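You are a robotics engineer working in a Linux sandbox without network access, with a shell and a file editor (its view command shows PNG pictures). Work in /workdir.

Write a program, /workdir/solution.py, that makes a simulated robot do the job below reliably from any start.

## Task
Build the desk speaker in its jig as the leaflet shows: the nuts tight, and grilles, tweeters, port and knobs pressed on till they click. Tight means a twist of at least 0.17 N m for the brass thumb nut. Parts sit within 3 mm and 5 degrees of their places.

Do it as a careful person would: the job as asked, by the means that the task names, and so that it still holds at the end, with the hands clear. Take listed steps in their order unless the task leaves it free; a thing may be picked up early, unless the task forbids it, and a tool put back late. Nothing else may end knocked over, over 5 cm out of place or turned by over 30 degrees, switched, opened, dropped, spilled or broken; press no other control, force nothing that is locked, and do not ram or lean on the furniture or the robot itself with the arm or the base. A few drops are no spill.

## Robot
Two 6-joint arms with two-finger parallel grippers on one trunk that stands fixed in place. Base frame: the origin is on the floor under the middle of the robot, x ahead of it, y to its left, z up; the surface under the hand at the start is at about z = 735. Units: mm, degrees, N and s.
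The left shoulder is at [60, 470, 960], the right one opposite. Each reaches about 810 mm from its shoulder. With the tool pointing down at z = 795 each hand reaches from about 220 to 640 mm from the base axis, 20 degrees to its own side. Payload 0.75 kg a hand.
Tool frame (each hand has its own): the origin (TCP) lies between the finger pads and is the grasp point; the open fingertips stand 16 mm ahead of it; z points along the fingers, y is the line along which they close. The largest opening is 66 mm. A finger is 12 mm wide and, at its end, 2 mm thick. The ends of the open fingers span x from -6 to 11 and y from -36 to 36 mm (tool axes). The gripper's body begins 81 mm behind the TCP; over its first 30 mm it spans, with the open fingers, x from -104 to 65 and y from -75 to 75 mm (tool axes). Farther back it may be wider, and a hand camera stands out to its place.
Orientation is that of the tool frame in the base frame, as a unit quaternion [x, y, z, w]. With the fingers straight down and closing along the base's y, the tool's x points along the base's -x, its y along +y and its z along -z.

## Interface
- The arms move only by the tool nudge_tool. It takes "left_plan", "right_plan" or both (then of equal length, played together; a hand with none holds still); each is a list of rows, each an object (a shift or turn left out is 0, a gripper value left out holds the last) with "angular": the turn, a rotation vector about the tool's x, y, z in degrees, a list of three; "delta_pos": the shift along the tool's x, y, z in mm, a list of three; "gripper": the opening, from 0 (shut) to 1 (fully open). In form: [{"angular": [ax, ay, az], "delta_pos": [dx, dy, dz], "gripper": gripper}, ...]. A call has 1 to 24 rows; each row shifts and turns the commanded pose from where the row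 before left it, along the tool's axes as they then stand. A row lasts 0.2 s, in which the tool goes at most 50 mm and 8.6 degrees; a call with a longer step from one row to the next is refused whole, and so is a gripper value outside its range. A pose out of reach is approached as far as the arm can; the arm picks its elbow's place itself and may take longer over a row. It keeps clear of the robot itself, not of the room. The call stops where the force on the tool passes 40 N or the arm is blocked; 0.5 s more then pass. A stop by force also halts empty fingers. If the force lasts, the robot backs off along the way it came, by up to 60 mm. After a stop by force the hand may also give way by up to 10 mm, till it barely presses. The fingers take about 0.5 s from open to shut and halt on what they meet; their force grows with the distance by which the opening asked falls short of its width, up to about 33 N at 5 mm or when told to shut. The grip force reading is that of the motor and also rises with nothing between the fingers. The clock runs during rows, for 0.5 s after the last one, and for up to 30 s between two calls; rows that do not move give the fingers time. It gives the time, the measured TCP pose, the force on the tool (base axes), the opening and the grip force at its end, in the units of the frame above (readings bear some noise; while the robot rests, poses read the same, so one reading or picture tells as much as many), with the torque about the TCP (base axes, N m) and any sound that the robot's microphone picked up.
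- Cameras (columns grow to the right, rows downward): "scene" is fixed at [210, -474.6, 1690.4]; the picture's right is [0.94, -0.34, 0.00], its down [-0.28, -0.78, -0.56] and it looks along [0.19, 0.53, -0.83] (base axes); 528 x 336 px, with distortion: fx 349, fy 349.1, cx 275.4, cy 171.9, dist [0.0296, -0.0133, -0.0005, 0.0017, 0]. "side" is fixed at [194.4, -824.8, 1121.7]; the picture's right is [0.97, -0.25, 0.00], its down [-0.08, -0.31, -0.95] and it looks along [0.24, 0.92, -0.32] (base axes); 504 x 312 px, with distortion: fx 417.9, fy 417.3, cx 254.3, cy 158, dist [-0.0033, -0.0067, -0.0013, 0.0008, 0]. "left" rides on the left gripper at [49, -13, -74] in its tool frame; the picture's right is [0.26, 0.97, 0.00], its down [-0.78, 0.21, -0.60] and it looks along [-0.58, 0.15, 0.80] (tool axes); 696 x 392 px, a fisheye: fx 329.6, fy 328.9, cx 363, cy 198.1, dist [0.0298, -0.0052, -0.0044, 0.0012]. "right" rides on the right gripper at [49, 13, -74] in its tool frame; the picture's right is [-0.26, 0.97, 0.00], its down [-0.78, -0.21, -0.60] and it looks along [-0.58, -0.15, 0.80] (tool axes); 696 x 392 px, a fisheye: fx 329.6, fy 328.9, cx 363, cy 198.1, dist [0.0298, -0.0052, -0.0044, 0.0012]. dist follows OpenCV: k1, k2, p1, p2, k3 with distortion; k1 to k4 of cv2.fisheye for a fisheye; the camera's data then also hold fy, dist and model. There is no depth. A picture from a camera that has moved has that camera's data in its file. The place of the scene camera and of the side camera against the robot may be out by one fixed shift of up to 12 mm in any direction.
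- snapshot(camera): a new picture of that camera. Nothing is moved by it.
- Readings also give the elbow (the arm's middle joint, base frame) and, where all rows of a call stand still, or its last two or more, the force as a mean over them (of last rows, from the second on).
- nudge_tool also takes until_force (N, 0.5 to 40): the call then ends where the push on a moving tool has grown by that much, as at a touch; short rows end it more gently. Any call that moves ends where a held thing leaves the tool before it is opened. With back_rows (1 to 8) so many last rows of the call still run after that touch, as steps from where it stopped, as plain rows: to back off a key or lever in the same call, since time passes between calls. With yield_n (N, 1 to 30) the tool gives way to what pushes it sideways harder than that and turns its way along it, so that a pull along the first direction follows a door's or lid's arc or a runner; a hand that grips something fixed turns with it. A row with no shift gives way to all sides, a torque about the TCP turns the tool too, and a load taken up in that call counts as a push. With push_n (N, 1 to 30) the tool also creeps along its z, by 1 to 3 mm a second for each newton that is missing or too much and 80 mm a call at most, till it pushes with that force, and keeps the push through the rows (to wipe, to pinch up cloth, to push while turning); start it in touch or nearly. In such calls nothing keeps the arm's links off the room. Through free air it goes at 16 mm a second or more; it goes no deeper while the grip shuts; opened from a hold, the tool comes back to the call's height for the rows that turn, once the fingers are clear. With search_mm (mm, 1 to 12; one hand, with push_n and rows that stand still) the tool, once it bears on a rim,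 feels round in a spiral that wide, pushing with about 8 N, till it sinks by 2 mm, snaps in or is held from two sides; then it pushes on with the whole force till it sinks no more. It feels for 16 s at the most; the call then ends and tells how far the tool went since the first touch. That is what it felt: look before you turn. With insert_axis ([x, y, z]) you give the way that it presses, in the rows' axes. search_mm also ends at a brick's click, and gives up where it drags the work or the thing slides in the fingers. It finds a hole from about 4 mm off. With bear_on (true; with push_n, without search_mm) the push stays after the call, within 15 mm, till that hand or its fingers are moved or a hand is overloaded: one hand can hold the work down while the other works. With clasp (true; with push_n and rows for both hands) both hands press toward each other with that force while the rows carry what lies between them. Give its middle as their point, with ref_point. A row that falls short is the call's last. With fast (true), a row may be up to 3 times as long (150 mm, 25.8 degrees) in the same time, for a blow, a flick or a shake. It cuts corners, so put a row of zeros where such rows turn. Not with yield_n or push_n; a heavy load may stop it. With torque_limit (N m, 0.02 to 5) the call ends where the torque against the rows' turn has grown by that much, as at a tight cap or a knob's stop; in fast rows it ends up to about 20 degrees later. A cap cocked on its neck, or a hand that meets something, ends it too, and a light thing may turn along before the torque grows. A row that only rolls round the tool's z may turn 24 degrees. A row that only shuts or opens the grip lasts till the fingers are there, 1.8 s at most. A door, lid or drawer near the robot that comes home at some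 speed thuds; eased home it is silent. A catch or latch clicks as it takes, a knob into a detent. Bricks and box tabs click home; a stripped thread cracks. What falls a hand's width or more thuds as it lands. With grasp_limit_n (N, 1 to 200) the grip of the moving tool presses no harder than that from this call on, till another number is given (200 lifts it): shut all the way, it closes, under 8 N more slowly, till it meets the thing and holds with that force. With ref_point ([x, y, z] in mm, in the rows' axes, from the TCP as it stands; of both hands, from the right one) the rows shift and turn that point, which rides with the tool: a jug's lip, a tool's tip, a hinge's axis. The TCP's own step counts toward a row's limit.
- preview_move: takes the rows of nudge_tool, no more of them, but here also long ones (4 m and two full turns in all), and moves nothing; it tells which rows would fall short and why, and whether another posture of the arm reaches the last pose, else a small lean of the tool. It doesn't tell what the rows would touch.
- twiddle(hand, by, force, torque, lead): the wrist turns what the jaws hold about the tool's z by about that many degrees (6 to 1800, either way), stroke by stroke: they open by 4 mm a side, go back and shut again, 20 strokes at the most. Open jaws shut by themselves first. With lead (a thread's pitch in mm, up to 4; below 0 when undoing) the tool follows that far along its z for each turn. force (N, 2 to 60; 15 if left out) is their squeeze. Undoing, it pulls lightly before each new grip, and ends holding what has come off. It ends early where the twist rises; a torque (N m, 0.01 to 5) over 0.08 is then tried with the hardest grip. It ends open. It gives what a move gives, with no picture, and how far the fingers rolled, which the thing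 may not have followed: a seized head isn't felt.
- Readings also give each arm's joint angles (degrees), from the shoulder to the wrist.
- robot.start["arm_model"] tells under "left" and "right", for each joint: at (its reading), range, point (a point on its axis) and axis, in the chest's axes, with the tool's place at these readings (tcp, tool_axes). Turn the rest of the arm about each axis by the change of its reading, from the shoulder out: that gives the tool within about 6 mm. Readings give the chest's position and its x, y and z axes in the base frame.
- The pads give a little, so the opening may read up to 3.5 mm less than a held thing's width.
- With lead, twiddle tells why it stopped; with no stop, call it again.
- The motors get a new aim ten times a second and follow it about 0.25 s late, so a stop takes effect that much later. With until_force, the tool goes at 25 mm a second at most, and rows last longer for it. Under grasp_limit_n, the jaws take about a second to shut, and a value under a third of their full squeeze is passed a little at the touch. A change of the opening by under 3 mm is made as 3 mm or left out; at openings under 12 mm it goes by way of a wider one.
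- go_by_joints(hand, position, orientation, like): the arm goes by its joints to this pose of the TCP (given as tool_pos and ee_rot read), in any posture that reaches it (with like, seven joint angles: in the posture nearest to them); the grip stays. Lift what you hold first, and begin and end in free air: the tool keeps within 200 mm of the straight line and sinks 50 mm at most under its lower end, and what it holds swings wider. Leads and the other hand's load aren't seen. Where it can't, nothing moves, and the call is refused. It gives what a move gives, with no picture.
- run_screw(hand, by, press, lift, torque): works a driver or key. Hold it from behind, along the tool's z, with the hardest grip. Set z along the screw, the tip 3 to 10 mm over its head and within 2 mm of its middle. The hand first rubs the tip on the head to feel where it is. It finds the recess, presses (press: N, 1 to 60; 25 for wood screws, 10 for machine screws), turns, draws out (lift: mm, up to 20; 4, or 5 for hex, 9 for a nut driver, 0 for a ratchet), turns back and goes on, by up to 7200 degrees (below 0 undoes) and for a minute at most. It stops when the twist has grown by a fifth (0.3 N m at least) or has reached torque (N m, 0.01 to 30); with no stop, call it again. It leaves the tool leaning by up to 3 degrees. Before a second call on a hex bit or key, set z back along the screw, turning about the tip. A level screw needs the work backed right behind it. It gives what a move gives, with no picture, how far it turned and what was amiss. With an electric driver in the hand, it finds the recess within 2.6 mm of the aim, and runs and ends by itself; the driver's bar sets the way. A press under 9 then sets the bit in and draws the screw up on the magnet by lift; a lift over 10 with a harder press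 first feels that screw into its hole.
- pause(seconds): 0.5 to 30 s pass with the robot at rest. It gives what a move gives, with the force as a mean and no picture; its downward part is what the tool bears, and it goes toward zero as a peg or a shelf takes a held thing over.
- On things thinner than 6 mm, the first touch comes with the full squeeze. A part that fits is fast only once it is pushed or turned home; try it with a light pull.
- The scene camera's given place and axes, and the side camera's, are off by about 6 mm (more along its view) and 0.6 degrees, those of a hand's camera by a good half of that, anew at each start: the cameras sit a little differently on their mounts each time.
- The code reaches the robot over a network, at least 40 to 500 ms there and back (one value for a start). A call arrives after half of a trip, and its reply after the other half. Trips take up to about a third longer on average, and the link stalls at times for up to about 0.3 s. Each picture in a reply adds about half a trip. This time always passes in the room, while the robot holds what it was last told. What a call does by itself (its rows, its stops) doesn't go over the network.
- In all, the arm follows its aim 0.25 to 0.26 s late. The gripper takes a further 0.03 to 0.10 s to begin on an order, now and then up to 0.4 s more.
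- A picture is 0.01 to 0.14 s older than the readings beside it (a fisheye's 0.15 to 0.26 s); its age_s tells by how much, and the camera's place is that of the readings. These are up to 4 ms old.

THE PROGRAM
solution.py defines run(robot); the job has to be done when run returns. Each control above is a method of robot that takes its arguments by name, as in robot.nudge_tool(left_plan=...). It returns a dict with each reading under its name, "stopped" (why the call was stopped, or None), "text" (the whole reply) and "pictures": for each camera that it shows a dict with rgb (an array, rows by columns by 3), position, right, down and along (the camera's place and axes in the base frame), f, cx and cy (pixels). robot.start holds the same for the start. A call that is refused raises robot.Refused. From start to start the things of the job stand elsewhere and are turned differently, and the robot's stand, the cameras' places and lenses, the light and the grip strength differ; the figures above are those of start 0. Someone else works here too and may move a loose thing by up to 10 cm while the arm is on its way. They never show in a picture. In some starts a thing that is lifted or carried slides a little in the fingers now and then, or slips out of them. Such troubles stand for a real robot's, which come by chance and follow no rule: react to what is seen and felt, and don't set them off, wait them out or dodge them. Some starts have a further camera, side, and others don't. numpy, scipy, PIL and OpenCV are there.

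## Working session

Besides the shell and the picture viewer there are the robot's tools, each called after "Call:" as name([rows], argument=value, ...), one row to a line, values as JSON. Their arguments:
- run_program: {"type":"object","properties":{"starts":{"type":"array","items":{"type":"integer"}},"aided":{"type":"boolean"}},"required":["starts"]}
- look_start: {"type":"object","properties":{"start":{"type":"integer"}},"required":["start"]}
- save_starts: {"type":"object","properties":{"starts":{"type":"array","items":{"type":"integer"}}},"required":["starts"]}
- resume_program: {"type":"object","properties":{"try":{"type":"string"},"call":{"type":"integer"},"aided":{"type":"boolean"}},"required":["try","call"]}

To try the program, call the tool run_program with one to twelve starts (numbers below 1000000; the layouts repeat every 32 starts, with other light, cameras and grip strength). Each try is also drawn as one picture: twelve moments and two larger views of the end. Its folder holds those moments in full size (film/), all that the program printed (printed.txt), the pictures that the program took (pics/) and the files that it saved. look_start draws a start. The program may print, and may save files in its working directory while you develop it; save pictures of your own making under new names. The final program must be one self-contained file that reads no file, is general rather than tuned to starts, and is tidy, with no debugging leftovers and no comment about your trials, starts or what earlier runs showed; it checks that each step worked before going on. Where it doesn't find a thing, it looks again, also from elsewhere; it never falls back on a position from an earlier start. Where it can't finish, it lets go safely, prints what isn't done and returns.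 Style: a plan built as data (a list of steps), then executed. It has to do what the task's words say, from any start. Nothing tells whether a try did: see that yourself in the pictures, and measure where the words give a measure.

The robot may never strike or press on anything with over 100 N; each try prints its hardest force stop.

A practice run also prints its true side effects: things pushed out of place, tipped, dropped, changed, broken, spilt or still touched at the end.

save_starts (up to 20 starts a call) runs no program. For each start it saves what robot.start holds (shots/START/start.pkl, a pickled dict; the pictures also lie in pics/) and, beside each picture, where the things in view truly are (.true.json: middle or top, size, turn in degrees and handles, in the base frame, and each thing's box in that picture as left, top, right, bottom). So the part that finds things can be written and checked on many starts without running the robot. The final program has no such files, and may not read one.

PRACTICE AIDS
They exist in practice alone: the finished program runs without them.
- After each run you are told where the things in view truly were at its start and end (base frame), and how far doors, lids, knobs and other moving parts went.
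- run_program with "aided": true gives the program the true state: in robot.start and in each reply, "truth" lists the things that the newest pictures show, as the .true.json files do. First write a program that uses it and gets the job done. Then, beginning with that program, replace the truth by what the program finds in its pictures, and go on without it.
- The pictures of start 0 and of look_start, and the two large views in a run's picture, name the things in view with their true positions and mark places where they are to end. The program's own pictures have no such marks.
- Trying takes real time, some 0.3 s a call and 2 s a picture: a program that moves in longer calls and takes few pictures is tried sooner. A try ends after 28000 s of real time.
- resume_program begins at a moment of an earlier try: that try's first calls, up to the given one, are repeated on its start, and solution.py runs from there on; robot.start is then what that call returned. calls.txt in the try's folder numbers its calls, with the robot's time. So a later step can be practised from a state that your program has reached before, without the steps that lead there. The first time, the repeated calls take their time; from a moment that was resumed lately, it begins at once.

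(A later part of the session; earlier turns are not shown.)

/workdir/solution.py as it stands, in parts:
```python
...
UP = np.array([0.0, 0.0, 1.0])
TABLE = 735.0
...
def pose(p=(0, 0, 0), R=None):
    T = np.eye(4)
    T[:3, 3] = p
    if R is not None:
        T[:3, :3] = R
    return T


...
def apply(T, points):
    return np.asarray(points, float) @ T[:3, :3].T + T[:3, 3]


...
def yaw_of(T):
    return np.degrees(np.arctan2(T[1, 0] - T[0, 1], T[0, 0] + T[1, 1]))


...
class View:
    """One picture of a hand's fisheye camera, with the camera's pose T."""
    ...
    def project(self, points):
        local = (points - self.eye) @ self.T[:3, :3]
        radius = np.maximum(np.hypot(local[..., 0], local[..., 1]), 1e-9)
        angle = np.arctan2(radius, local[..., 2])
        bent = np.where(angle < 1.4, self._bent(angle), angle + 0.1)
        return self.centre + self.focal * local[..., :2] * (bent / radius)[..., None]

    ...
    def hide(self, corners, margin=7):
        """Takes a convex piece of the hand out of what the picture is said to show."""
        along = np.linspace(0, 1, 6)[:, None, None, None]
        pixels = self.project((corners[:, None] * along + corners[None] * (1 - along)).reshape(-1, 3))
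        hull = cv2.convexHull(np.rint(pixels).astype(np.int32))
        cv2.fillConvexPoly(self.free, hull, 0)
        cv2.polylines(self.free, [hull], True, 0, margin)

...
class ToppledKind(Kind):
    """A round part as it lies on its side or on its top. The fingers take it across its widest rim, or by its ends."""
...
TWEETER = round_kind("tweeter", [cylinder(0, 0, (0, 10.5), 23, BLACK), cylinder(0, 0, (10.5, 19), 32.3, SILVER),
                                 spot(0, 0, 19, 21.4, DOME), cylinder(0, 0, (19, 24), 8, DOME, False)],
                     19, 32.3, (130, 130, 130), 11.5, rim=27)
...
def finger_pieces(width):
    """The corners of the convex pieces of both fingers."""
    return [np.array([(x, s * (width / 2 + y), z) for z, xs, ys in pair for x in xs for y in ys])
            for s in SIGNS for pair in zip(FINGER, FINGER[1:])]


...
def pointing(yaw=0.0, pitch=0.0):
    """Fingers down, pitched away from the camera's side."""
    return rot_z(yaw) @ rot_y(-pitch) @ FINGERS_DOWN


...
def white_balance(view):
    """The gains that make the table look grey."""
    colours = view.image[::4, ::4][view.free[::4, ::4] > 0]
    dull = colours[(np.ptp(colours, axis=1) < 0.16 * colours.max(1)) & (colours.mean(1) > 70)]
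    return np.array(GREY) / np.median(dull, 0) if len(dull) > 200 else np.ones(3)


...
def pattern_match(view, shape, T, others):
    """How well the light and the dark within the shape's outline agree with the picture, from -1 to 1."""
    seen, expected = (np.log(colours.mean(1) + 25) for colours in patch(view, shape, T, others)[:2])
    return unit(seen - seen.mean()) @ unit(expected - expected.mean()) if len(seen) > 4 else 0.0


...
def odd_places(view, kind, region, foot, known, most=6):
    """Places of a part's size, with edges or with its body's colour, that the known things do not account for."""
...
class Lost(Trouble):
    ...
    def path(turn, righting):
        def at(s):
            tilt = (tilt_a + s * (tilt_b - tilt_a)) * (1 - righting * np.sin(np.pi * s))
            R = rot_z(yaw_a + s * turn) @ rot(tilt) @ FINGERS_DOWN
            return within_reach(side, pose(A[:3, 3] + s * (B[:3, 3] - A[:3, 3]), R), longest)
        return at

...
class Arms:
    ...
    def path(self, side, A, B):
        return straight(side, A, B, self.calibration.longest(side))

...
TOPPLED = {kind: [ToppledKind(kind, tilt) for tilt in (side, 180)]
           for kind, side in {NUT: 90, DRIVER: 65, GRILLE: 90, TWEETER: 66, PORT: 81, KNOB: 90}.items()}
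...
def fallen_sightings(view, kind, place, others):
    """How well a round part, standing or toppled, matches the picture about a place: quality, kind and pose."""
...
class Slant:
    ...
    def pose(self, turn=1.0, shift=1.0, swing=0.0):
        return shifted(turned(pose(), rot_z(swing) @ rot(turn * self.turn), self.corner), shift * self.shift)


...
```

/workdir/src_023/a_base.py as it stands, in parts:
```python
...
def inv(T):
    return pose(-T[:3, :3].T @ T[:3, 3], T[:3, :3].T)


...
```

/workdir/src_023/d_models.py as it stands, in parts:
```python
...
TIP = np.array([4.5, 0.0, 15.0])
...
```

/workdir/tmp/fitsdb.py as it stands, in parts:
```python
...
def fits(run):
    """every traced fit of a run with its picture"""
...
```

```bash
cd /workdir; grep -nE "LOST|look for|LEG t|TROUBLE" runs/023_start145/trace.txt | grep -iE "tweeter" | head -16 | cut -c1-200; sed -n 150,210p src/i_plan.py; sed -n 1,40p tmp/e3.py
```

```text
772:957 1976s LEG tweeter 7.19 set_down right 0 0 [547.3 -225.2 735.0] 30.00 [367.0 -60.0 735.0] 60.00
781:974 2008s LEG tweeter 2.18 click_in left 16 0 [368.8 -58.3 735.0] -60.00 [569.8 109.5 802.5] -29.88
788:985 2030s LOST tweeter it slipped out of the fingers
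790:990 2042s look for tweeter [368.7 -64.8 735.0] 0.80 (180 [416.6 -43.9 737.0] -0.00)
792:993 2051s look for tweeter [416.6 -43.9 737.0] 0.82 (180 [416.3 -43.6 738.0] -0.00)
793:993 2051s LEG tweeter 5.13 tip_down left 44 0 [416.3 -43.6 738.0] -0.00 [336.0 170.3 750.3] -60.00
802:1012 2093s look for tweeter [336.4 168.9 735.0] 0.46 (66 [340.2 159.0 735.8] 116.83)
804:1015 2101s look for tweeter [340.2 159.0 735.8] 0.39 (66 [339.7 158.5 735.1] 116.65)
806:1018 2108s look for tweeter [406.4 168.9 735.0] 0.33 (66 [447.2 81.9 735.1] -0.04)
808:1021 2118s look for tweeter [266.4 168.9 735.0] 0.47 (66 [334.0 156.6 735.6] -63.92)
810:1024 2125s look for tweeter [334.0 156.6 735.6] 0.38 (66 [333.8 156.4 735.4] -63.50)
812:1027 2132s look for tweeter [362.0 251.5 734.3] 0.50 (66 [339.9 158.5 734.7] -52.06)
814:1030 2143s look for tweeter [339.9 158.5 734.7] 0.38 (66 [342.9 161.8 735.3] -59.89)
816:1033 2150s look for tweeter [362.0 31.5 734.3] 0.32 (66 [443.7 -20.8 735.3] 0.31)
818:1036 2162s look for tweeter [492.0 251.5 734.3] 0.38 (66 [618.1 233.3 735.0] -9.94)
820:1039 2173s look for tweeter [492.0 31.5 734.3] 0.23 (66 [455.3 -48.4 735.1] -30.62)
                        break
                    stroke = (last - first) * self.kind.period
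                    cost = max(costs[first:last + 1]) + 500 / stroke
                    if cost < table.get(hold, (np.inf,))[0]:
                        table[hold], hold.stroke = (cost, turn), stroke
        return table

    def free_places(self):
        """Free places on the table between the arms."""
        angle = np.linspace(0, 2 * np.pi, 24, False)
        disc = np.vstack([r * np.c_[np.cos(angle), np.sin(angle), 0 * angle]
                          for r in np.linspace(0, self.kind.radius, 5)])
        places = []
        for aside, back in product(sorted(range(-200, 201, 20), key=abs), (190, 165, 140, 115)):
            T = upright(self.bench.cabinet[0, 3] - back, aside, TABLE)
            if all(distance(T, U) > 30 for U in places) and self.relief.depths(apply(T, disc))[-1] < 0:
                places.append(T)
        return places

    def stops(self, step):
        """Where the part may be put down for a while: a free seat, or a free place on the table."""
        cabinet = self.bench.cabinet
        seats = [stop for stop in [step.stop]
                 if stop and all(distance(part.T, cabinet @ stop.seat) > 20 for part in self.bench.parts)]
        places = self.free_places()[:12] if self.kind.foot == TABLE else []
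        return seats + [Step(self.kind, inv(cabinet) @ T @ upright(0, 0, 0, yaw), hover=(0, 0, 14))
                        for T in places for yaw in range(0, self.kind.period, 30)]

    def righting(self):
        """The carry to a free place that turns a toppled part the farthest toward its feet. It falls the rest."""
        kind, taking, best = self.kind, self.taking(self.holds, self.part.T), Leg(np.inf)
        places = [T @ upright(0, 0, 0, yaw) for T in self.free_places()[::2] if T[0, 3] > TRUNK_FRONT + 75
                  for yaw in range(0, 360, 30)]
        wanted = min(kind.tilt - LEFT_TILT, TOPPLED_PITCHES[-1] - TOPPLED_PITCHES[0])
        for hold in shortlist(taking):
            room = {1: TOPPLED_PITCHES[-1] - hold.pitch, -1: hold.pitch - TOPPLED_PITCHES[0], 0: 0}[round(hold.G[1, 1])]
            raised = kind.shape.resting(kind.tilt - min(wanted, room)) @ inv(kind.shape.P)
            so_far = taking[hold][0] + 0.4 * max(0, wanted - room)
            for T in places:
                cost = so_far + self.cost(hold, T @ raised, lifted(T @ raised, 14), RELEASE_SLACK, best.cost - so_far)
                if cost < best.cost:
                    step = Step(kind, inv(self.bench.cabinet) @ T @ raised, finish="tip_down", hover=(0, 0, 14))
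                    best = Leg(cost, hold, step, taking[hold][1], pose())
        return best

    def first_leg(self, step):
        """The first carry of the best way to a step's seat, straight or by a stop where the grip is changed."""
        if self.kind.tilt:
            return self.righting()
        taking, giving = self.taking(self.holds, self.part.T), self.giving(self.holds, step)
        best = min((Leg(taking[hold][0] + giving[hold][0], hold, step, taking[hold][1], giving[hold][1])
                    for hold in taking if hold in giving), key=lambda leg: leg.cost, default=Leg(np.inf))
        first, second = shortlist(taking), shortlist(giving)
        if first and second and best.cost > taking[first[0]][0] + giving[second[0]][0] + RELAY_COST:
            for stop in self.stops(step):
                again = self.taking(second, self.bench.cabinet @ stop.seat)
                onward = RELAY_COST + min((again[hold][0] + giving[hold][0] for hold in again), default=np.inf)
                for hold, (cost, turn) in self.giving(first, stop).items():
                    if taking[hold][0] + cost + onward < best.cost:
                        best = Leg(taking[hold][0] + cost + onward, hold, stop, taking[hold][1], turn)
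        return best if best.cost < np.inf else Leg(np.inf)
exec(open('ed.py').read())
def brk(f,before,after,indent):
    """break the line between two pieces of text"""
    sub(f,before+' '+after,before+'\n'+' '*indent+after)
brk('d_models','(level, diameter), colour, 15,','[Grip((0, 0, grip_height), diameter)], **more)',16)
block('d_models','GRILLE = round_kind(','TWEETER = ','''GRILLE = round_kind("grille", [cylinder(0, 0, (0, 14.2), 58, (45, 45, 45)),
                               cylinder(0, 0, (-0.02, 0), 54, (12, 12, 12), False),
                               cylinder(0, 0, (-0.04, -0.02), 46, (110, 110, 110), False)],
                    14.2, 58, (60, 60, 60), 5.0, rim=50)
''')
brk('d_models','spot(0, 0, -0.02, 23, (12, 12, 12))],','42.1, 39, BLACK',18)
brk('d_models','6.3, (80, 10, 12))],','15.5, 20.2, RED',18)
brk('d_models','FULL_RACK = Kind("divider rack",','Shape(RACK.solids',17)
sub('g_arms','''        self.heading = np.where(moving, np.sign(q - self.reached), np.where(np.abs(push) > 0.4, np.sign(push), self.heading))''',
'''        self.heading = np.where(moving, np.sign(q - self.reached),
                                np.where(np.abs(push) > 0.4, np.sign(push), self.heading))''')
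sub('g_arms','''        self.play(*[Motion(self, side).through(sum(paced(self.path(side, self.tool(side), goal), TRAVEL), [])).rest(rest)
                    for side, goal in goals.items()])''','''        runs = {side: paced(self.path(side, self.tool(side), goal), TRAVEL) for side, goal in goals.items()}
        self.play(*[Motion(self, side).through(sum(runs[side], [])).rest(rest) for side in goals])''')
sub('h_bench','How well a round part, standing or toppled, matches the picture about a place: triples of quality, kind and pose.','How well a round part, standing or toppled, matches the picture about a place: quality, kind and pose.')
sub('h_bench','''    found, radius = [], 2 * int(np.clip(0.3 * kind.radius * view.focal[0] / np.linalg.norm(place[:3, 3] - view.eye), 7, 20))
''','''    found = []
    radius = 2 * int(np.clip(0.3 * kind.radius * view.focal[0] / np.linalg.norm(place[:3, 3] - view.eye), 7, 20))
''')
brk('h_bench','view.best_shifts(lying.shape, T, radius, others)],','default=0))',39)
sub('h_bench','''            fit = view.search(lying.shape, T, [12, 12, 1.5, 0.3, 0.3, 0.01 if lying.round else 10], None, radius, others)''',
'''            leeway = [12, 12, 1.5, 0.3, 0.3, 0.01 if lying.round else 10]
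            fit = view.search(lying.shape, T, leeway, None, radius, others)''')
sub('h_bench','''        bench.fixtures, bench.parts = self.fixtures, [Part(''','''        bench.fixtures = self.fixtures
        bench.parts = [Part(''')
brk('h_bench','found = [pair for view in views','for pair in sightings(view, kind, region, things, taken',21)
brk('h_bench','found += [triple for triple in seen','if covers(self.host, self.cabinet, triple',22)
brk('h_bench','+ 0.05 * (lying is kind)),','lying, T)',17)
sub('h_bench','''                 lying, T)
                for score, lying, T in found]''','''                 lying, T) for score, lying, T in found]''')
sub('h_bench','''        return float(self.depths(point * (1, 1, 0) + np.array([(x, y, 0) for x in (-40, 0, 40) for y in (-40, 0, 40)]))[-1])''',
'''        about = np.array([(x, y, 0) for x in (-40, 0, 40) for y in (-40, 0, 40)])
        return float(self.depths(point * (1, 1, 0) + about)[-1])''')
brk('i_plan','(-32, 75, -81), (-104, 25, -98))','for s in SIGNS]',16)
brk('i_plan','np.isinf(posture_cost(side, U, *self.limits[side]))','for U in (grasp',32)
```

```bash
cd /workdir/tmp; cat > w1.py <<'EOF'
import pickle,numpy as np,sys,cv2,glob,os
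src=open('/workdir/solution.py').read(); exec(compile(src,'sol','exec'))
trace=lambda *a:None
d='/workdir/runs/023_start145/'
A=pickle.load(open(d+'log.pkl','rb')); L=[e for e in A if 'name' in e]
files=sorted((f for f in glob.glob(d+'pics/*.png') if not os.path.basename(f).startswith('000')),key=lambda f:int(os.path.basename(f).split('_')[0]))
F=dict(zip([i+1 for i,e in enumerate(L) if e['name']=='snapshot'],files)); fits={(e['call'],e['fit']):e for e in A if 'fit' in e}
TOPPLED[TWEETER]=[ToppledKind(TWEETER,t) for t in (66,88,92,96,180)]
ims=[]
for c in (1012,1015,1021,1024,1027,1030):
    f=fits[c,'stray']; side=f['side']
    v=View(dict(L[c-1]['reply']['pictures'][side],rgb=cv2.imread(F[c])[...,::-1].copy()),f['cam']); v.tool=f['tool']
    for k in finger_pieces(66): v.hide(apply(v.tool,k))
    v.gains=white_balance(v)
    tr=[t for t in L[c-1]['reply']['truth'] if 'tweet' in t['name']]
    near=np.array([338,158,TABLE]); region=near[:2,None]+(-45,45)
    res={}
    for place in odd_places(v,TWEETER,region,TABLE,[]):
        for s,k,T in fallen_sightings(v,TWEETER,place,[]):
            s*=0.9+0.25*max(0,pattern_match(v,k.shape,T,[]))
            if s>res.get(k.tilt,(0,))[0]: res[k.tilt]=(round(s,2),T[:2,3].round().tolist(),round(yaw_of(T)))
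    print(c,[(t['centre'],t['tilt']) for t in tr],res)
    u=v.project(near+10*UP).astype(int); ims.append(cv2.resize(cv2.getRectSubPix(cv2.imread(F[c]),(110,110),tuple(map(float,u))),(220,220),interpolation=cv2.INTER_CUBIC))
cv2.imwrite('w1.png',np.hstack(ims))
EOF
python w1.py
```

```text
1012 [([659.0, -160.0, 747.0], 0)] {0: (np.float64(0.2), [334.0, 155.0], 0), 66: (np.float64(0.45), [339.0, 160.0], -60), 88: (np.float64(0.59), [337.0, 165.0], -62), 92: (np.float64(0.68), [340.0, 160.0], 119), 96: (np.float64(0.71), [340.0, 159.0], 118), 180: (np.float64(0.29), [339.0, 162.0], 0)}
1015 [([659.0, -160.0, 747.0], 0)] {0: (np.float64(0.17), [343.0, 154.0], 0), 66: (np.float64(0.39), [340.0, 159.0], 117), 88: (np.float64(0.54), [339.0, 160.0], 120), 92: (np.float64(0.58), [339.0, 159.0], 119), 96: (np.float64(0.64), [340.0, 159.0], 118), 180: (np.float64(0.28), [339.0, 159.0], 0)}
1021 [([659.0, -160.0, 747.0], 0)] {0: (np.float64(0.2), [334.0, 169.0], 0), 66: (np.float64(0.47), [334.0, 157.0], -64), 88: (np.float64(0.53), [339.0, 159.0], 119), 92: (np.float64(0.63), [339.0, 159.0], 119), 96: (np.float64(0.71), [340.0, 158.0], 118), 180: (np.float64(0.31), [336.0, 156.0], 0)}
1024 [([659.0, -160.0, 747.0], 0)] {0: (np.float64(0.15), [329.0, 152.0], 0), 66: (np.float64(0.37), [334.0, 156.0], -63), 88: (np.float64(0.44), [339.0, 159.0], 119), 92: (np.float64(0.51), [339.0, 159.0], 118), 96: (np.float64(0.59), [339.0, 158.0], 118), 180: (np.float64(0.27), [330.0, 152.0], 0)}
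1027 [([659.0, -160.0, 747.0], 0)] {0: (np.float64(0.22), [333.0, 158.0], 0), 66: (np.float64(0.5), [340.0, 158.0], -54), 88: (np.float64(0.64), [337.0, 165.0], -59), 92: (np.float64(0.72), [340.0, 160.0], 120), 96: (np.float64(0.73), [340.0, 160.0], 120), 180: (np.float64(0.33), [339.0, 162.0], 0)}
1030 [([659.0, -160.0, 747.0], 0)] {0: (np.float64(0.17), [343.0, 154.0], 0), 66: (np.float64(0.44), [340.0, 160.0], -60), 88: (np.float64(0.52), [339.0, 160.0], 120), 92: (np.float64(0.61), [339.0, 159.0], 120), 96: (np.float64(0.67), [340.0, 159.0], 120), 180: (np.float64(0.21), [342.0, 155.0], 0)}
```

View /workdir/tmp/w1.png

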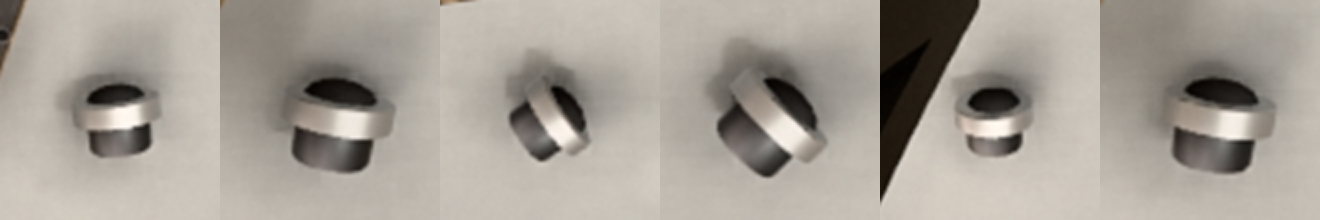

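```bash
cd /workdir/tmp; sed -i 's/(66,88,92,96,180)/(90,95,99,104,110)/' w1.py; python w1.py | sed 's/np.float64//g' | cut -c35-; grep -n "^LEFT_TILT\|LEFT_TILT =" ../src/*.py; python p2.py 020 021 022 023 | tail -32 | cut -c1-220; cat > p7.py <<'EOF'
import numpy as np
src=open('/workdir/solution.py').read(); exec(compile(src,'sol','exec'))
# half width of the fingers at the rim, for a tip height, pitch and opening
for pitch in (0,8,16,20,24,28):
  out=[]
  for gap,h in ((49.5,23.5),(48,24.5),(47,24.5),(46,25.5),(50,30)):
    R=pointing(0,pitch); T=pose(np.array([0,0,h])-R@TIP,R); w=0
    for c in finger_pieces(gap):
        P=apply(T,c); t=np.linspace(0,1,60)[:,None,None,None]; Q=(P[:,None]*t+P[None]*(1-t)).reshape(-1,3)
        Q=Q[Q[:,2]<60.9]
        if len(Q): w=max(w,np.abs(Q[:,1]).max())
    out.append(round(w,1))
  print(pitch,out)
EOF
python p7.py; sed -n 72,92p ../src/d_models.py
```

```text
 {0: ((0.2), [334.0, 155.0], 0), 90: ((0.65), [340.0, 160.0], 118), 95: ((0.74), [340.0, 159.0], 118), 99: ((0.69), [340.0, 159.0], 118), 104: ((0.64), [341.0, 158.0], 118), 110: ((0.58), [342.0, 157.0], 119)}
 {0: ((0.17), [343.0, 154.0], 0), 90: ((0.56), [339.0, 160.0], 120), 95: ((0.63), [340.0, 159.0], 118), 99: ((0.6), [340.0, 159.0], 119), 104: ((0.55), [340.0, 158.0], 118), 110: ((0.48), [341.0, 156.0], 125)}
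 {0: ((0.2), [334.0, 169.0], 0), 90: ((0.56), [339.0, 159.0], 120), 95: ((0.72), [340.0, 158.0], 118), 99: ((0.65), [340.0, 158.0], 116), 104: ((0.78), [340.0, 157.0], 114), 110: ((0.57), [341.0, 156.0], 113)}
 {0: ((0.15), [329.0, 152.0], 0), 90: ((0.47), [339.0, 159.0], 119), 95: ((0.62), [339.0, 158.0], 118), 99: ((0.56), [339.0, 158.0], 118), 104: ((0.59), [340.0, 157.0], 116), 110: ((0.47), [340.0, 156.0], 116)}
 {0: ((0.22), [333.0, 158.0], 0), 90: ((0.68), [340.0, 160.0], 119), 95: ((0.75), [340.0, 160.0], 120), 99: ((0.63), [340.0, 160.0], 119), 104: ((0.55), [340.0, 159.0], 119), 110: ((0.41), [341.0, 158.0], 121)}
 {0: ((0.17), [343.0, 154.0], 0), 90: ((0.53), [339.0, 160.0], 120), 95: ((0.69), [340.0, 159.0], 120), 99: ((0.6), [340.0, 159.0], 119), 104: ((0.56), [340.0, 158.0], 120), 110: ((0.53), [341.0, 156.0], 118)}
../src/i_plan.py:8:LONGEST_STROKE, LEFT_TILT = 240, 8
023-134 r 8 -1 off [-1.6 -0.7] down [0. 0.] shut [2. 0.] hand [1.6 0. ] carry [0.3 1.5] tilt 4.0 res [-0.6 -0.2 -1. ] rel [-1.  0.] new [-0.3 -1.5]
023-134 r 8 -1 off [-0.3 -1.5] down [0. 0.] shut [1. 0.] hand [-0.3 -0.9] carry [0.4 0.7] tilt 2.0 res [ 1.   0.7 -1. ] rel [1. 1.] new [3.2 0.6]
023-134 r 8 -1 off [3.2 0.6] down [0. 0.] shut [ 0. -1.] hand [ 0.2 -1.3] carry [0.3 0.1] tilt 3.0 res [0.2 0.2 0.9] rel [0. 0.] new [-1.  -1.3]
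023-138 r 8 -1 off [-1.6 -0.1] down [0. 0.] shut [ 0. -1.] hand [-0.3 -0.6] carry [0.3 0.8] tilt 1.0 res [-0.2  0.   0.3] rel [0. 0.] new [ 0.7 -2.1]
023-138 r 8 -1 off [ 0.7 -2.1] down [0. 0.] shut [1. 1.] hand [ 1.5 -1. ] carry [-0.3  0.5] tilt 4.0 res [-0.1  0.1  0. ] rel [0. 0.] new [-1.5 -0.3]
023-138 r 8 -1 off [-1.5 -0.3] down [0. 0.] shut [0. 0.] hand [-0.6  0. ] carry [-0.3  1.1] tilt 4.0 res [-0.2 -0.3 -0.7] rel [0. 0.] new [ 0.9 -0.4]
023-140 l 0 +1 off [-1.5 -0.1] down [0. 0.] shut [0. 0.] hand [-0.6 -0.5] carry [-0.8 -1.6] tilt 3.0 res [-0.3  0.   0.3] rel [ 0. -1.] new [0.1 0.4]
023-145 r 8 -1 off [-2.5 -1.4] down [0. 0.] shut [0. 2.] hand [ 0.6 -0.4] carry [-0.3 -0.2] tilt 2.0 res [ 0.4 -0.4  1.3] rel [0. 1.] new [-1.  -1.9]
023-145 r 8 -1 off [-1.  -1.9] down [0. 1.] shut [0. 0.] hand [ 0.5 -0.8] carry [0.1 0.3] tilt 1.0 res [ 0.  -0.3 -0.3] rel [1. 0.] new [ 0.8 -1.4]
023-145 r 8 -1 off [ 0.8 -1.4] down [0. 0.] shut [0. 1.] hand [-1.2 -1.3] carry [-0.1  0.3] tilt 1.0 res [-0.3  0.1  0.3] rel [-1. -1.] new [ 0.3 -0.6]
023-149 l 8 +1 off [-0.8  1. ] down [0. 0.] shut [1. 0.] hand [-0.6  0.3] carry [ 0.1 -1.5] tilt 2.0 res [ 0.3 -0.1  0.1] rel [0. 1.] new [1.8 1.2]
023-149 l 8 +1 off [1.8 1.2] down [0. 0.] shut [ 1. -1.] hand [0.7 1.1] carry [ 0.2 -0.4] tilt 1.0 res [ 0.  -0.2  0.2] rel [0. 1.] new [0.2 1.2]
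023-150 l 0 +1 off [-0.1  1.5] down [ 0. -1.] shut [ 0. -1.] hand [-1.2  1. ] carry [-0.1  0.7] tilt 0.0 res [-0.   0.3  0.6] rel [ 0. -1.] new [0.5 0.8]
023-154 r 8 -1 off [-1.3 -0.5] down [0. 0.] shut [1. 0.] hand [ 0.7 -0.5] carry [1.1 1.3] tilt 4.0 res [2.5 0.7 0.3] rel [0. 0.] new [2.6 0.3]
023-154 r 8 -1 off [2.6 0.3] down [0. 0.] shut [0. 1.] hand [-0.2  0. ] carry [-0.1  0.6] tilt 4.0 res [-0.   0.1 -1. ] rel [0. 0.] new [-0.6 -0.4]
023-154 l 8 +1 off [-1.5  0.8] down [0. 0.] shut [ 0. -1.] hand [0.4 0.4] carry [-0.3  0.1] tilt 3.0 res [ 0.   0.3 -0. ] rel [ 0. -1.] new [-0.9  0.9]
023-156 r 8 -1 off [-0.2 -1.9] down [0. 0.] shut [0. 2.] hand [-1.6 -0.3] carry [0.  1.2] tilt 5.0 res [-0.3 -0.1 -1.1] rel [1. 1.] new [0.2 0. ]
023-156 l 0 +1 off [ 2.8 -1.1] down [0. 0.] shut [0. 1.] hand [0.3 0.3] carry [ 0.7 -0.3] tilt 4.0 res [0.2 0.2 0.6] rel [ 0. -1.] new [0.3 0.2]
023-159 l 8 -1 off [-1.9  0.8] down [0. 0.] shut [0. 0.] hand [-0.3  0.6] carry [-1.  -0.1] tilt 1.0 res [-0.4 -0.3 -1.2] rel [0. 0.] new [-0.3 -2.1]
023-159 l 8 -1 off [-0.3 -2.1] down [0. 0.] shut [0. 1.] hand [-0.1  0.1] carry [0.2 0.5] tilt 4.0 res [ 0.4 -0.  -0.8] rel [-1.  0.] new [-0.1 -0.3]
73 
mean [-0.3 -0.1  0.   0.   0.2  0.  -0.  -0.1  0.   0.   2.8 -0.1 -0.1 -0.2  0.  -0.   0.1 -0.1] 
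sd   [1.4 1.2 0.1 0.3 0.6 0.9 0.7 0.8 0.4 0.8 1.4 0.7 0.7 0.9 0.7 0.8 1.1 1.1]
0 [np.float64(41.2), np.float64(40.1), np.float64(39.6), np.float64(38.7), np.float64(39.0)]
8 [np.float64(41.9), np.float64(40.8), np.float64(40.3), np.float64(39.5), np.float64(39.7)]
16 [np.float64(43.4), np.float64(42.3), np.float64(41.8), np.float64(40.5), np.float64(40.7)]
20 [np.float64(44.1), np.float64(43.0), np.float64(42.5), np.float64(41.6), np.float64(41.5)]
24 [np.float64(45.1), np.float64(44.0), np.float64(43.5), np.float64(42.3), np.float64(42.2)]
28 [np.float64(46.6), np.float64(45.1), np.float64(44.6), np.float64(43.8), np.float64(43.3)]
    """Where the fingertips go on a part, how the hand may be turned there, and what counts against it."""

    def __init__(self, point, width, yaws=(0,), pitches=PITCHES, cost=0.0):
        self.point, self.width, self.cost = np.array(point, float), width, cost
        self.turns = list(product(yaws, pitches))

    def tool(self, yaw, pitch):
        """The tool's pose in the part's axes, with the fingertips' lowest corner at the grip's height."""
        R = pointing(yaw, pitch)
        return pose(self.point + TIP_HALF_WIDTH * abs(R[2, 0]) * UP - R @ TIP, R)


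class Kind:
    """A sort of part.

    outline: the height and size of its plainest rim. period: the least turn that leaves it the same.
    foot: the height that it lies at in the kit. crisp: whether its edges tell how far away it is.
    rim: the opening at which the fingertips bear on its rim, to press it home."""

    def __init__(self, name, shape, outline, colour, period, grips,
                 foot=TABLE, weight=0.3, squeeze=FULL_SQUEEZE, crisp=True, rim=None):
```

```bash
cd /workdir/tmp; cat > p8.py <<'EOF'
import pickle,numpy as np,sys,re,glob
np.set_printoptions(suppress=True,precision=2,linewidth=220)
rows=[]
for d in sorted(sum((glob.glob(f'/workdir/runs/{r}_start*/') for r in sys.argv[1:]),[])):
    A=pickle.load(open(d+'log.pkl','rb')); L=[e for e in A if 'name' in e]
    fits={(e['call'],e['fit']):e for e in A if 'fit' in e}
    for l in open(d+'trace.txt'):
        w=l.split()
        if len(w)>3 and w[2]=='seated' and w[3]=='pad':
            n=int(w[0]); 
            if (n,'host') not in fits: continue
            C=fits[n,'host']['poses'][0]; T=fits[n,'seated']['poses'][0]; m=(np.linalg.inv(C)@T@[0,0,14,1])[:2]; s=np.sign(m[1])
            tr=L[n-1]['reply']['truth']; dv=[t['centre'][:2] for t in tr if 'divider' in t['name']]
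            p=[t['centre'][:2] for t in tr if 'pad' in t['name'] and np.linalg.norm(np.array(t['centre'][:2])-T[:2,3])<20]
            if len(dv)!=2 or not p: continue
            rows.append(np.r_[s,fits[n,'host']['side']=='left',p[0]-np.mean(dv,0)-m,m-(0,s*84.5)])
R=np.array(rows)
for s in (-1,1):
    for h in (0,1):
        Q=R[(R[:,0]==s)&(R[:,1]==h)]
        if len(Q): print(s,'left' if h else 'right',len(Q),'true-seen',Q[:,2:4].mean(0),Q[:,2:4].std(0),'seen',Q[:,4:].mean(0))
EOF
python p8.py 020 021 022 023; python p1.py 023 | tail -32 | cut -c1-200; grep -rn "84" ../start0/pics/000_scene.json ../shots/0/pics/*true.json 2>/dev/null | head -3 | cut -c1-200
```

```text
-1 right 74 true-seen [-16.63 -48.35] [35.42 99.79] seen [ 0.03 -0.11]
-1 left 13 true-seen [-20.47 -58.8 ] [ 37.8  107.17] seen [ 0.09 -0.28]
1 left 84 true-seen [-28.74 -82.15] [ 41.96 119.01] seen [-0.18  0.26]
130  [ 1.5  0.5 -1.5 -0.5] = [ 2.5  0.5 -1.5 -0.5] [ 1.5  0.8 -1.5 -0.9] [ 2.   0.8 -1.  -0. ] [ 3.4  0.4 -0.7 -0.5] [ 3.5 -0.4 -0.5 -0.5] = END [ 3.5 -0.5 -0.3 -0.7] 
     seen [[28], [28, [1.7, -0.0]], [0, [-0.7, -0.3]]]
134  [ 0.5 -1.   0.5 -1. ] = [-1.  -0.5  1.  -0.5] [-0.6 -1.4  0.4 -1.3] [-0.8 -1.5  1.6 -1.4] [-0.9 -1.1  1.9 -0.5] [ 0.  -1.6  1.8 -0.6] = END [ 0.4 -1.8  1.7 -0.9] 
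     seen [[8, [-1.6, -0.7], [-0.3, -1.5], [3.2, 0.6], [-1.0, -1.3]], [0, [0.5, -0.4]]]
138  [1.5 0.  0.5 0. ] = = = = = = = = END [ 1.4 -0.5  0.4 -0.5] 
     seen [[8, [-1.6, -0.1], [0.7, -2.1], [-1.5, -0.3], [0.9, -0.4]], [0, [0.3, 0.2]]]
140  [ 1.  -0.5  1.  -0.5] = = = = = [ 0.  -0.5  1.   0.5] = END [ 0.  -0.8  0.8  0.2] 
     seen [[0, [-0.3, -0.2]], [0, [-1.5, -0.1], [0.1, 0.4]]]
145  [ 1.  -0.5  1.  -0.5] = = = [ 1.2 -0.5  1.   0.5] = = = END [ 0.8 -0.5  0.8  0.8] 
     seen [[8, [-2.5, -1.4], [-1.0, -1.9], [0.8, -1.4], [0.3, -0.6]], [0, [0.2, 0.2]]]
146  [ 1.   0.5  0.  -0.5] = = [0.7 1.5 0.7 1.5] = = [0.3 2.5 1.  2.5] [0.7 1.8 1.2 1.8] END [0.7 1.8 1.2 1.8] 
     seen [[8, [0.1, 0.6]], [0, [-0.6, 0.3]]]
149  [0.  0.5 0.  1.5] = [0.  0.5 1.  1.5] [1.  0.4 0.9 1.4] [0.5 0.5 1.7 1.5] [-0.3  0.5  1.7  1.6] [-0.1  0.5  1.3  2.3] = END [-0.1  0.5  1.2  1.8] 
     seen [[0, [-0.3, -0.1]], [8, [-0.8, 1.0], [1.8, 1.2], [0.2, 1.2]]]
150  [ 1.  -1.5 -2.   0.5] = = [ 0.7 -0.5 -1.4  1.5] [ 1.3 -1.  -2.2  1. ] = = = END [ 1.  -0.5 -1.9  1.5] 
     seen [[8, [0.2, -0.9]], [0], [0, [-0.1, 1.5], [0.5, 0.8]]]
152  [1.  2.5 0.  0.5] = = [ 1.7  2.3 -0.2 -0.1] = [1.9 2.4 0.5 0.4] = = END [1.9 2.5 0.4 0.5] 
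     seen [[24, [1.6, 2.1], [1.6, 2.1]], [0, [-0.3, 0.5]]]
154  [-0.5 -0.5 -0.5  0.5] = = = = = [-0.2  0.5  0.7  1.5] = END [-0.   0.5  0.6  1.5] 
     seen [[8, [-1.3, -0.5], [2.6, 0.3], [-0.6, -0.4]], [8, [-1.5, 0.8], [-0.9, 0.9]]]
156  [ 1.   0.5  1.  -0.5] = = = = = = [ 1.8  0.5  0.2 -0.5] END [ 1.8  0.5  0.2 -0.5] 
     seen [[8, [-0.2, -2.0], [0.2, 0.0]], [0, [2.8, -1.1], [0.3, 0.2]]]
159  [ 0.5  0.5 -0.5 -0.5] = [ 0.5  0.  -1.5 -1. ] = [ 0.7 -0.5 -0.1 -0.6] = = = = [ 0.3 -1.5 -1.  -1.5] = END [-0.3 -1.5 -1.2 -1.5] 
     seen [[8, [-1.9, 0.8], [-0.3, -2.1], [-0.0, -0.3]], [0, [-1.0, -0.4]]]
../shots/0/pics/000_left.true.json:1:{"time_s": 0.0, "things": [{"name": "battery pack", "centre": [319.0, 266.0, 744.0], "size": [66.0, 37.0, 19.0], "yaw": 20.0, "tilt": 0, "foot_top_z": [735.0, 754.
../shots/0/pics/000_right.true.json:1:{"time_s": 0.0, "things": [{"name": "battery pack", "centre": [319.0, 266.0, 744.0], "size": [66.0, 37.0, 19.0], "yaw": 20.0, "tilt": 0, "foot_top_z": [735.0, 754
../shots/0/pics/000_scene.true.json:1:{"time_s": 0.0, "things": [{"name": "battery pack", "centre": [319.0, 266.0, 744.0], "size": [66.0, 37.0, 19.0], "yaw": 20.0, "tilt": 0, "foot_top_z": [735.0, 754
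```

```bash
cd /workdir/tmp; sed -i 's/^R=np.array(rows)$/R=np.array(rows); R=R[np.abs(R[:,2:4]).max(1)<4]/' p8.py; python p8.py 020 021 022 023; python p1.py 021 | grep -o "END.*" | tr -d 'END[]' > /tmp/e1; python p1.py 023 | grep -o "END.*" | tr -d 'END[]' > /tmp/e2;  python p1.py 022 | grep -o "END.*" | tr -d 'END[]' > /tmp/e3; python -c "
import numpy as np
for f in ('/tmp/e1','/tmp/e3','/tmp/e2'):
    try: A=np.loadtxt(f); print(len(A),np.nanmean(A,0).round(2),np.nanstd(A,0).round(2))
    except Exception as e: print(e)"; sed -n 1,30p ../src/i_plan.py; sed -n 95,175p ../src/g_arms.py
```

```text
-1 right 60 true-seen [ 0.47 -0.14] [0.73 0.51] seen [ 0.07 -0.04]
-1 left 10 true-seen [ 0.23 -0.1 ] [0.64 0.38] seen [-0.23  0.25]
1 left 57 true-seen [ 0.13 -0.25] [0.79 0.43] seen [-0.08  0.31]
0 nan nan
12 [ 0.32 -0.92 -0.17  0.1 ] [1.03 1.09 0.93 1.04]
12 [ 0.92 -0.02  0.32  0.33] [1.05 1.2  0.98 1.1 ]

# ---------------------------------------------------------------------------------------------
# Choosing how to hold a part, and by which way it gets to its place
# ---------------------------------------------------------------------------------------------

PICK_SLACK, RELEASE_SLACK = 11.0, 6.0
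RELAY_COST, HOPELESS = 5.0, 40.0
LONGEST_STROKE, LEFT_TILT = 240, 8
BACKED_OFF = pose((15, 0, -70))
SHOULDER_MOUNT = (174.0, 362.0)  # it reaches so far ahead, from so far aside on
HAND_CORNERS = [(x, s * y, z) for x, y, z in ((76, 30, -85), (34, 75, -81), (-32, 75, -81), (-104, 25, -98))
                for s in SIGNS]


class Slant:
    """A turn of a part about its lowest corner, with a shift that keeps that corner off the walls till it is so deep.

    righting: row by row, the shares of the turn and of the shift, and a swing to the side in degrees."""

    def __init__(self, corner, turn, shift, depth=0.0, righting=()):
        self.corner, self.turn, self.shift = (np.array(vector, float) for vector in (corner, turn, shift))
        self.depth, self.righting = depth, righting

    def pose(self, turn=1.0, shift=1.0, swing=0.0):
        return shifted(turned(pose(), rot_z(swing) @ rot(turn * self.turn), self.corner), shift * self.shift)


SQUARE = Slant((0, 0, 0), (0, 0, 0), (0, 0, 0))


        q = self.arms.calibration.joints(side, T)
        push = lead_for(side, q, force, point)
        moving = np.abs(q - self.reached) > 0.025
        self.heading = np.where(moving, np.sign(q - self.reached),
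                                np.where(np.abs(push) > 0.4, np.sign(push), self.heading))
        self.reached = np.where(moving, q, self.reached)
        goal = chain(side, q + joint_lag(side, q, self.heading) + lead_for(side, q, weight * UP, middle) + push)[2]
        step = twist_between(self.aim, goal, self.aim[:3, 3])
        count = int(max(np.linalg.norm(step[:3]) / 49, np.linalg.norm(step[3:]) / 8.5) / (3 if self.fast else 1)) + 1
        for left in range(count, 0, -1):
            step = inv(self.aim) @ goal
            shift, turn = np.round(step[:3, 3] / left, 1), np.round(rotvec(step[:3, :3]) / left, 2)
            self.rows.append({"delta_pos": shift.tolist(), "angular": turn.tolist()})
            self.aim = self.aim @ pose(shift, rot(turn))
        return self

    def through(self, poses, force=NO_FORCE, point=TIP):
        for T in poses:
            self.to(T, force, point)
        return self

    def grip(self, opening, wait=True):
        """Sets the opening, in a row of its own or along with the first one."""
        if wait:
            self.rows.append({})
        self.rows[-1 if wait else 0]["gripper"] = float(np.clip(opening / FULL_OPENING, 0, 1))
        return self

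    def rest(self, count):
        self.rows += [{} for _ in range(count)]
        return self


class Arms:
    """Keeps the arms' readings and commands, and takes the hands to true poses."""

    def __init__(self, robot):
        self.robot, self.reply = robot, robot.start
        self.calibration = Calibration()
        self.given = {side: inv(self.reading(side)) @ picture_pose(robot.start["pictures"][side]) for side in SIDES}
        self.aim = {side: self.reading(side) for side in SIDES}
        self.anchored = dict.fromkeys(SIDES, False)
        self.load = dict.fromkeys(SIDES, (0.0, TIP))
        self.gripped = dict.fromkeys(SIDES)
        self.snaps = 0

    def reading(self, side):
        return pose(self.reply[side + "_tool_pos"], Rotation.from_quat(self.reply[side + "_ee_rot"]).as_matrix())

    def joints(self, side):
        return blended_joints(side, self.reply[side + "_joint angles"], self.reading(side))

    def tool(self, side):
        return self.calibration.tool(side, self.joints(side))

    def width(self, side):
        return float(self.reply[side + "_width"])

    def twist(self, side):
        """The clockwise torque about the upright that the last joint is bearing."""
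        along = self.reading(side)[:3, 2]
        return float(np.dot(self.reply[side + "_torque"], along) / along[2])

    def call(self, control, **arguments):
        try:
            self.reply = getattr(self.robot, control)(**arguments)
        except self.robot.Refused as refusal:
            raise Trouble(f"{control} was refused: {refusal}") from refusal
        self.snaps += "snap" in self.reply["text"] or "click" in self.reply["text"]

    def anchor(self, side, anew=False):
        """Puts the command at a known pose after a stop has moved it. The hand has to be in free air."""
        if self.anchored[side] and self.joints(side)[4] > 0 and not anew:
            return
        q = joints_of(side, self.reading(side))
        T = chain(side, q + joint_lag(side, q, np.zeros(6)))[2]
        position, orientation = T[:3, 3].round(1), Rotation.from_matrix(T[:3, :3]).as_quat().round(3)
        with suppress(Trouble):
            self.call("go_by_joints", hand=side, position=position.tolist(), orientation=orientation.tolist(),
                      like=np.insert(q * JOINT_SIGNS[side], 2, 0).round(1).tolist())
            self.aim[side], self.anchored[side] = pose(position, Rotation.from_quat(orientation).as_matrix()), TrueTraceback (most recent call last):
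  File "/workdir/tmp/p1.py", line 17, in <module>
    b=[n for n,k,f in legs if k=='baffle' and f=='lay_in'][-1]; nuts=[n for n,k,f in legs if k=='nut' and n>b]; dr=[n for n,k,f in legs if k=='driver' and n>b][0]
                                                                                                                   ~~~~~~~~~~~~~~~~~~~~~~~~~~~~~~~~~~~~~~~~~~~~^^^
IndexError: list index out of range
<string>:4: UserWarning: loadtxt: input contained no data: "/tmp/e1"
<string>:4: RuntimeWarning: Mean of empty slice
numpy/lib/_nanfunctions_impl.py:2015: RuntimeWarning: Degrees of freedom <= 0 for slice.
  var = nanvar(a, axis=axis, dtype=dtype, out=out, ddof=ddof,
```

```bash
cd /workdir/tmp; sed -n 176,246p ../src/g_arms.py; cat ed.py; sed -n 30,48p ../src/i_plan.py; grep -n "^def rot_\|^def turned" -A3 ../src/a_base.py
```

```text
    def play(self, *motions, **options):
        """Runs the hands' motions together. Tells whether all rows ran."""
        length = max(len(motion.rows) for motion in motions)
        if any(motion.fast for motion in motions):
            options["fast"] = True
        for motion in motions:
            self.aim[motion.side] = motion.rest(length - len(motion.rows)).aim
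        for first in range(0, length, MOST_ROWS):
            self.call("nudge_tool", **options, **{
                motion.side + "_plan": motion.rows[first:first + MOST_ROWS] for motion in motions})
            stopped = self.reply["stopped"] or "out of reach" in self.reply["text"]
            for side in (motion.side for motion in motions):
                if stopped:
                    self.aim[side], self.anchored[side] = self.reading(side), False
                if self.gripped[side] and (self.width(side) < 0.6 * self.gripped[side]
                                           or "left the tool" in self.reply["text"]):
                    self.unload(side)
                    raise Lost("it slipped out of the fingers")
            if stopped:
                return False
        return True

    def squeeze(self, side, force):
        self.play(Motion(self, side).grip(0), grasp_limit_n=force)

    def unload(self, side):
        self.load[side], self.gripped[side] = (0.0, TIP), None

    def path(self, side, A, B):
        return straight(side, A, B, self.calibration.longest(side))

    def follow(self, side, path, speed, opening=None, rest=0, force=NO_FORCE, point=TIP):
        runs = paced(path, speed)
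        for run in runs:
            motion = Motion(self, side).through(run, force, point).rest(rest if run is runs[-1] else 0)
            if not self.play(motion if opening is None else motion.grip(opening, wait=False)):
                return False
        return True

    def go(self, side, T, speed=TRAVEL, **options):
        """Moves a hand straight to a true pose. Tells whether nothing stopped it."""
        return self.follow(side, self.path(side, self.tool(side), T), speed, **options)

    def go_both(self, goals, rest=0):
        runs = {side: paced(self.path(side, self.tool(side), goal), TRAVEL) for side, goal in goals.items()}
        self.play(*[Motion(self, side).through(sum(runs[side], [])).rest(rest) for side in goals])

    def rise(self, side, height, speed=GENTLE, **options):
        return self.go(side, lifted(self.tool(side), height), speed, **options)

    def press(self, side, forces, point, slide=np.zeros(3)):
        """Bears down at a point of the hand, harder by stages till something snaps. Tells whether it did.

        slide: how far the hand is moved along during a stage."""
        snaps, last = self.snaps, 2.0
        for force in forces:
            here, motion = self.tool(side), Motion(self, side)
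            for share in np.linspace(0, 1, int((force - last) / 2.5 + np.linalg.norm(slide) / 2) + 2)[1:]:
                motion.to(shifted(here, share * slide), -(last + share * (force - last)) * UP, point)
            ran, last = self.play(motion.rest(2)), force
            trace("press", force, twist_between(here, self.tool(side), apply(here, point)), self.reply[side + "_force"])
            if self.snaps > snaps or not ran:
                break
        if ran:
            here, motion = self.tool(side), Motion(self, side)
            for force in np.linspace(last, 0, int(last / 5) + 2)[1:]:
                motion.to(here, -force * UP, point)
            self.play(motion.rest(1))
        return self.snaps > snaps

def sub(f,a,b):
    f='/workdir/src/'+f+'.py'; s=open(f).read(); assert s.count(a)==1,(f,a,s.count(a)); open(f,'w').write(s.replace(a,b))
def block(f,a,b,new):
    f='/workdir/src/'+f+'.py'; s=open(f).read(); assert s.count(a)==1,(f,a,s.count(a)); i=s.index(a); j=s.index(b,i+1) if b else len(s); open(f,'w').write(s[:i]+new+s[j:])

class Step:
    """A part and its seat in the cabinet's axes.

    entry: how far over the seat it may first touch. finish: how it is fixed there.
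    release: how it lies in the seat when it is let go. slant: how it is held to get one corner in first.
    hover: where it is held for the first look, from its first touch. stop: another seat to change grip in.
    slack: how far aside of the seat it may show at the end."""

    def __init__(self, kind, seat, entry=0.0, finish="set_down", release=SQUARE, slant=SQUARE, hover=(0, 0, 9),
                 stop=None, slack=4.5):
        self.kind, self.entry, self.finish, self.slant, self.slack = kind, entry, finish, slant, slack
        self.seat, self.hover = pose(seat) if np.ndim(seat) == 1 else seat, np.array(hover, float)
        self.release = self.seat @ release.pose()
        self.stop = stop and Step(kind, stop, entry, finish, release, slant, hover)

    def approach(self, cabinet):
        return shifted(cabinet @ self.release @ self.slant.pose(), self.entry * UP + self.hover)

19:def rot_y(angle):
20-    c, s = np.cos(np.radians(angle)), np.sin(np.radians(angle))
21-    return np.array([[c, 0, s], [0, 1, 0], [-s, 0, c]])
22-
--
24:def rot_z(angle):
25-    c, s = np.cos(np.radians(angle)), np.sin(np.radians(angle))
26-    return np.array([[c, -s, 0], [s, c, 0], [0, 0, 1]])
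27-
--
65:def turned(T, R, pivot):
66-    return pose(pivot + R @ (T[:3, 3] - pivot), R @ T[:3, :3])
67-
68-
```

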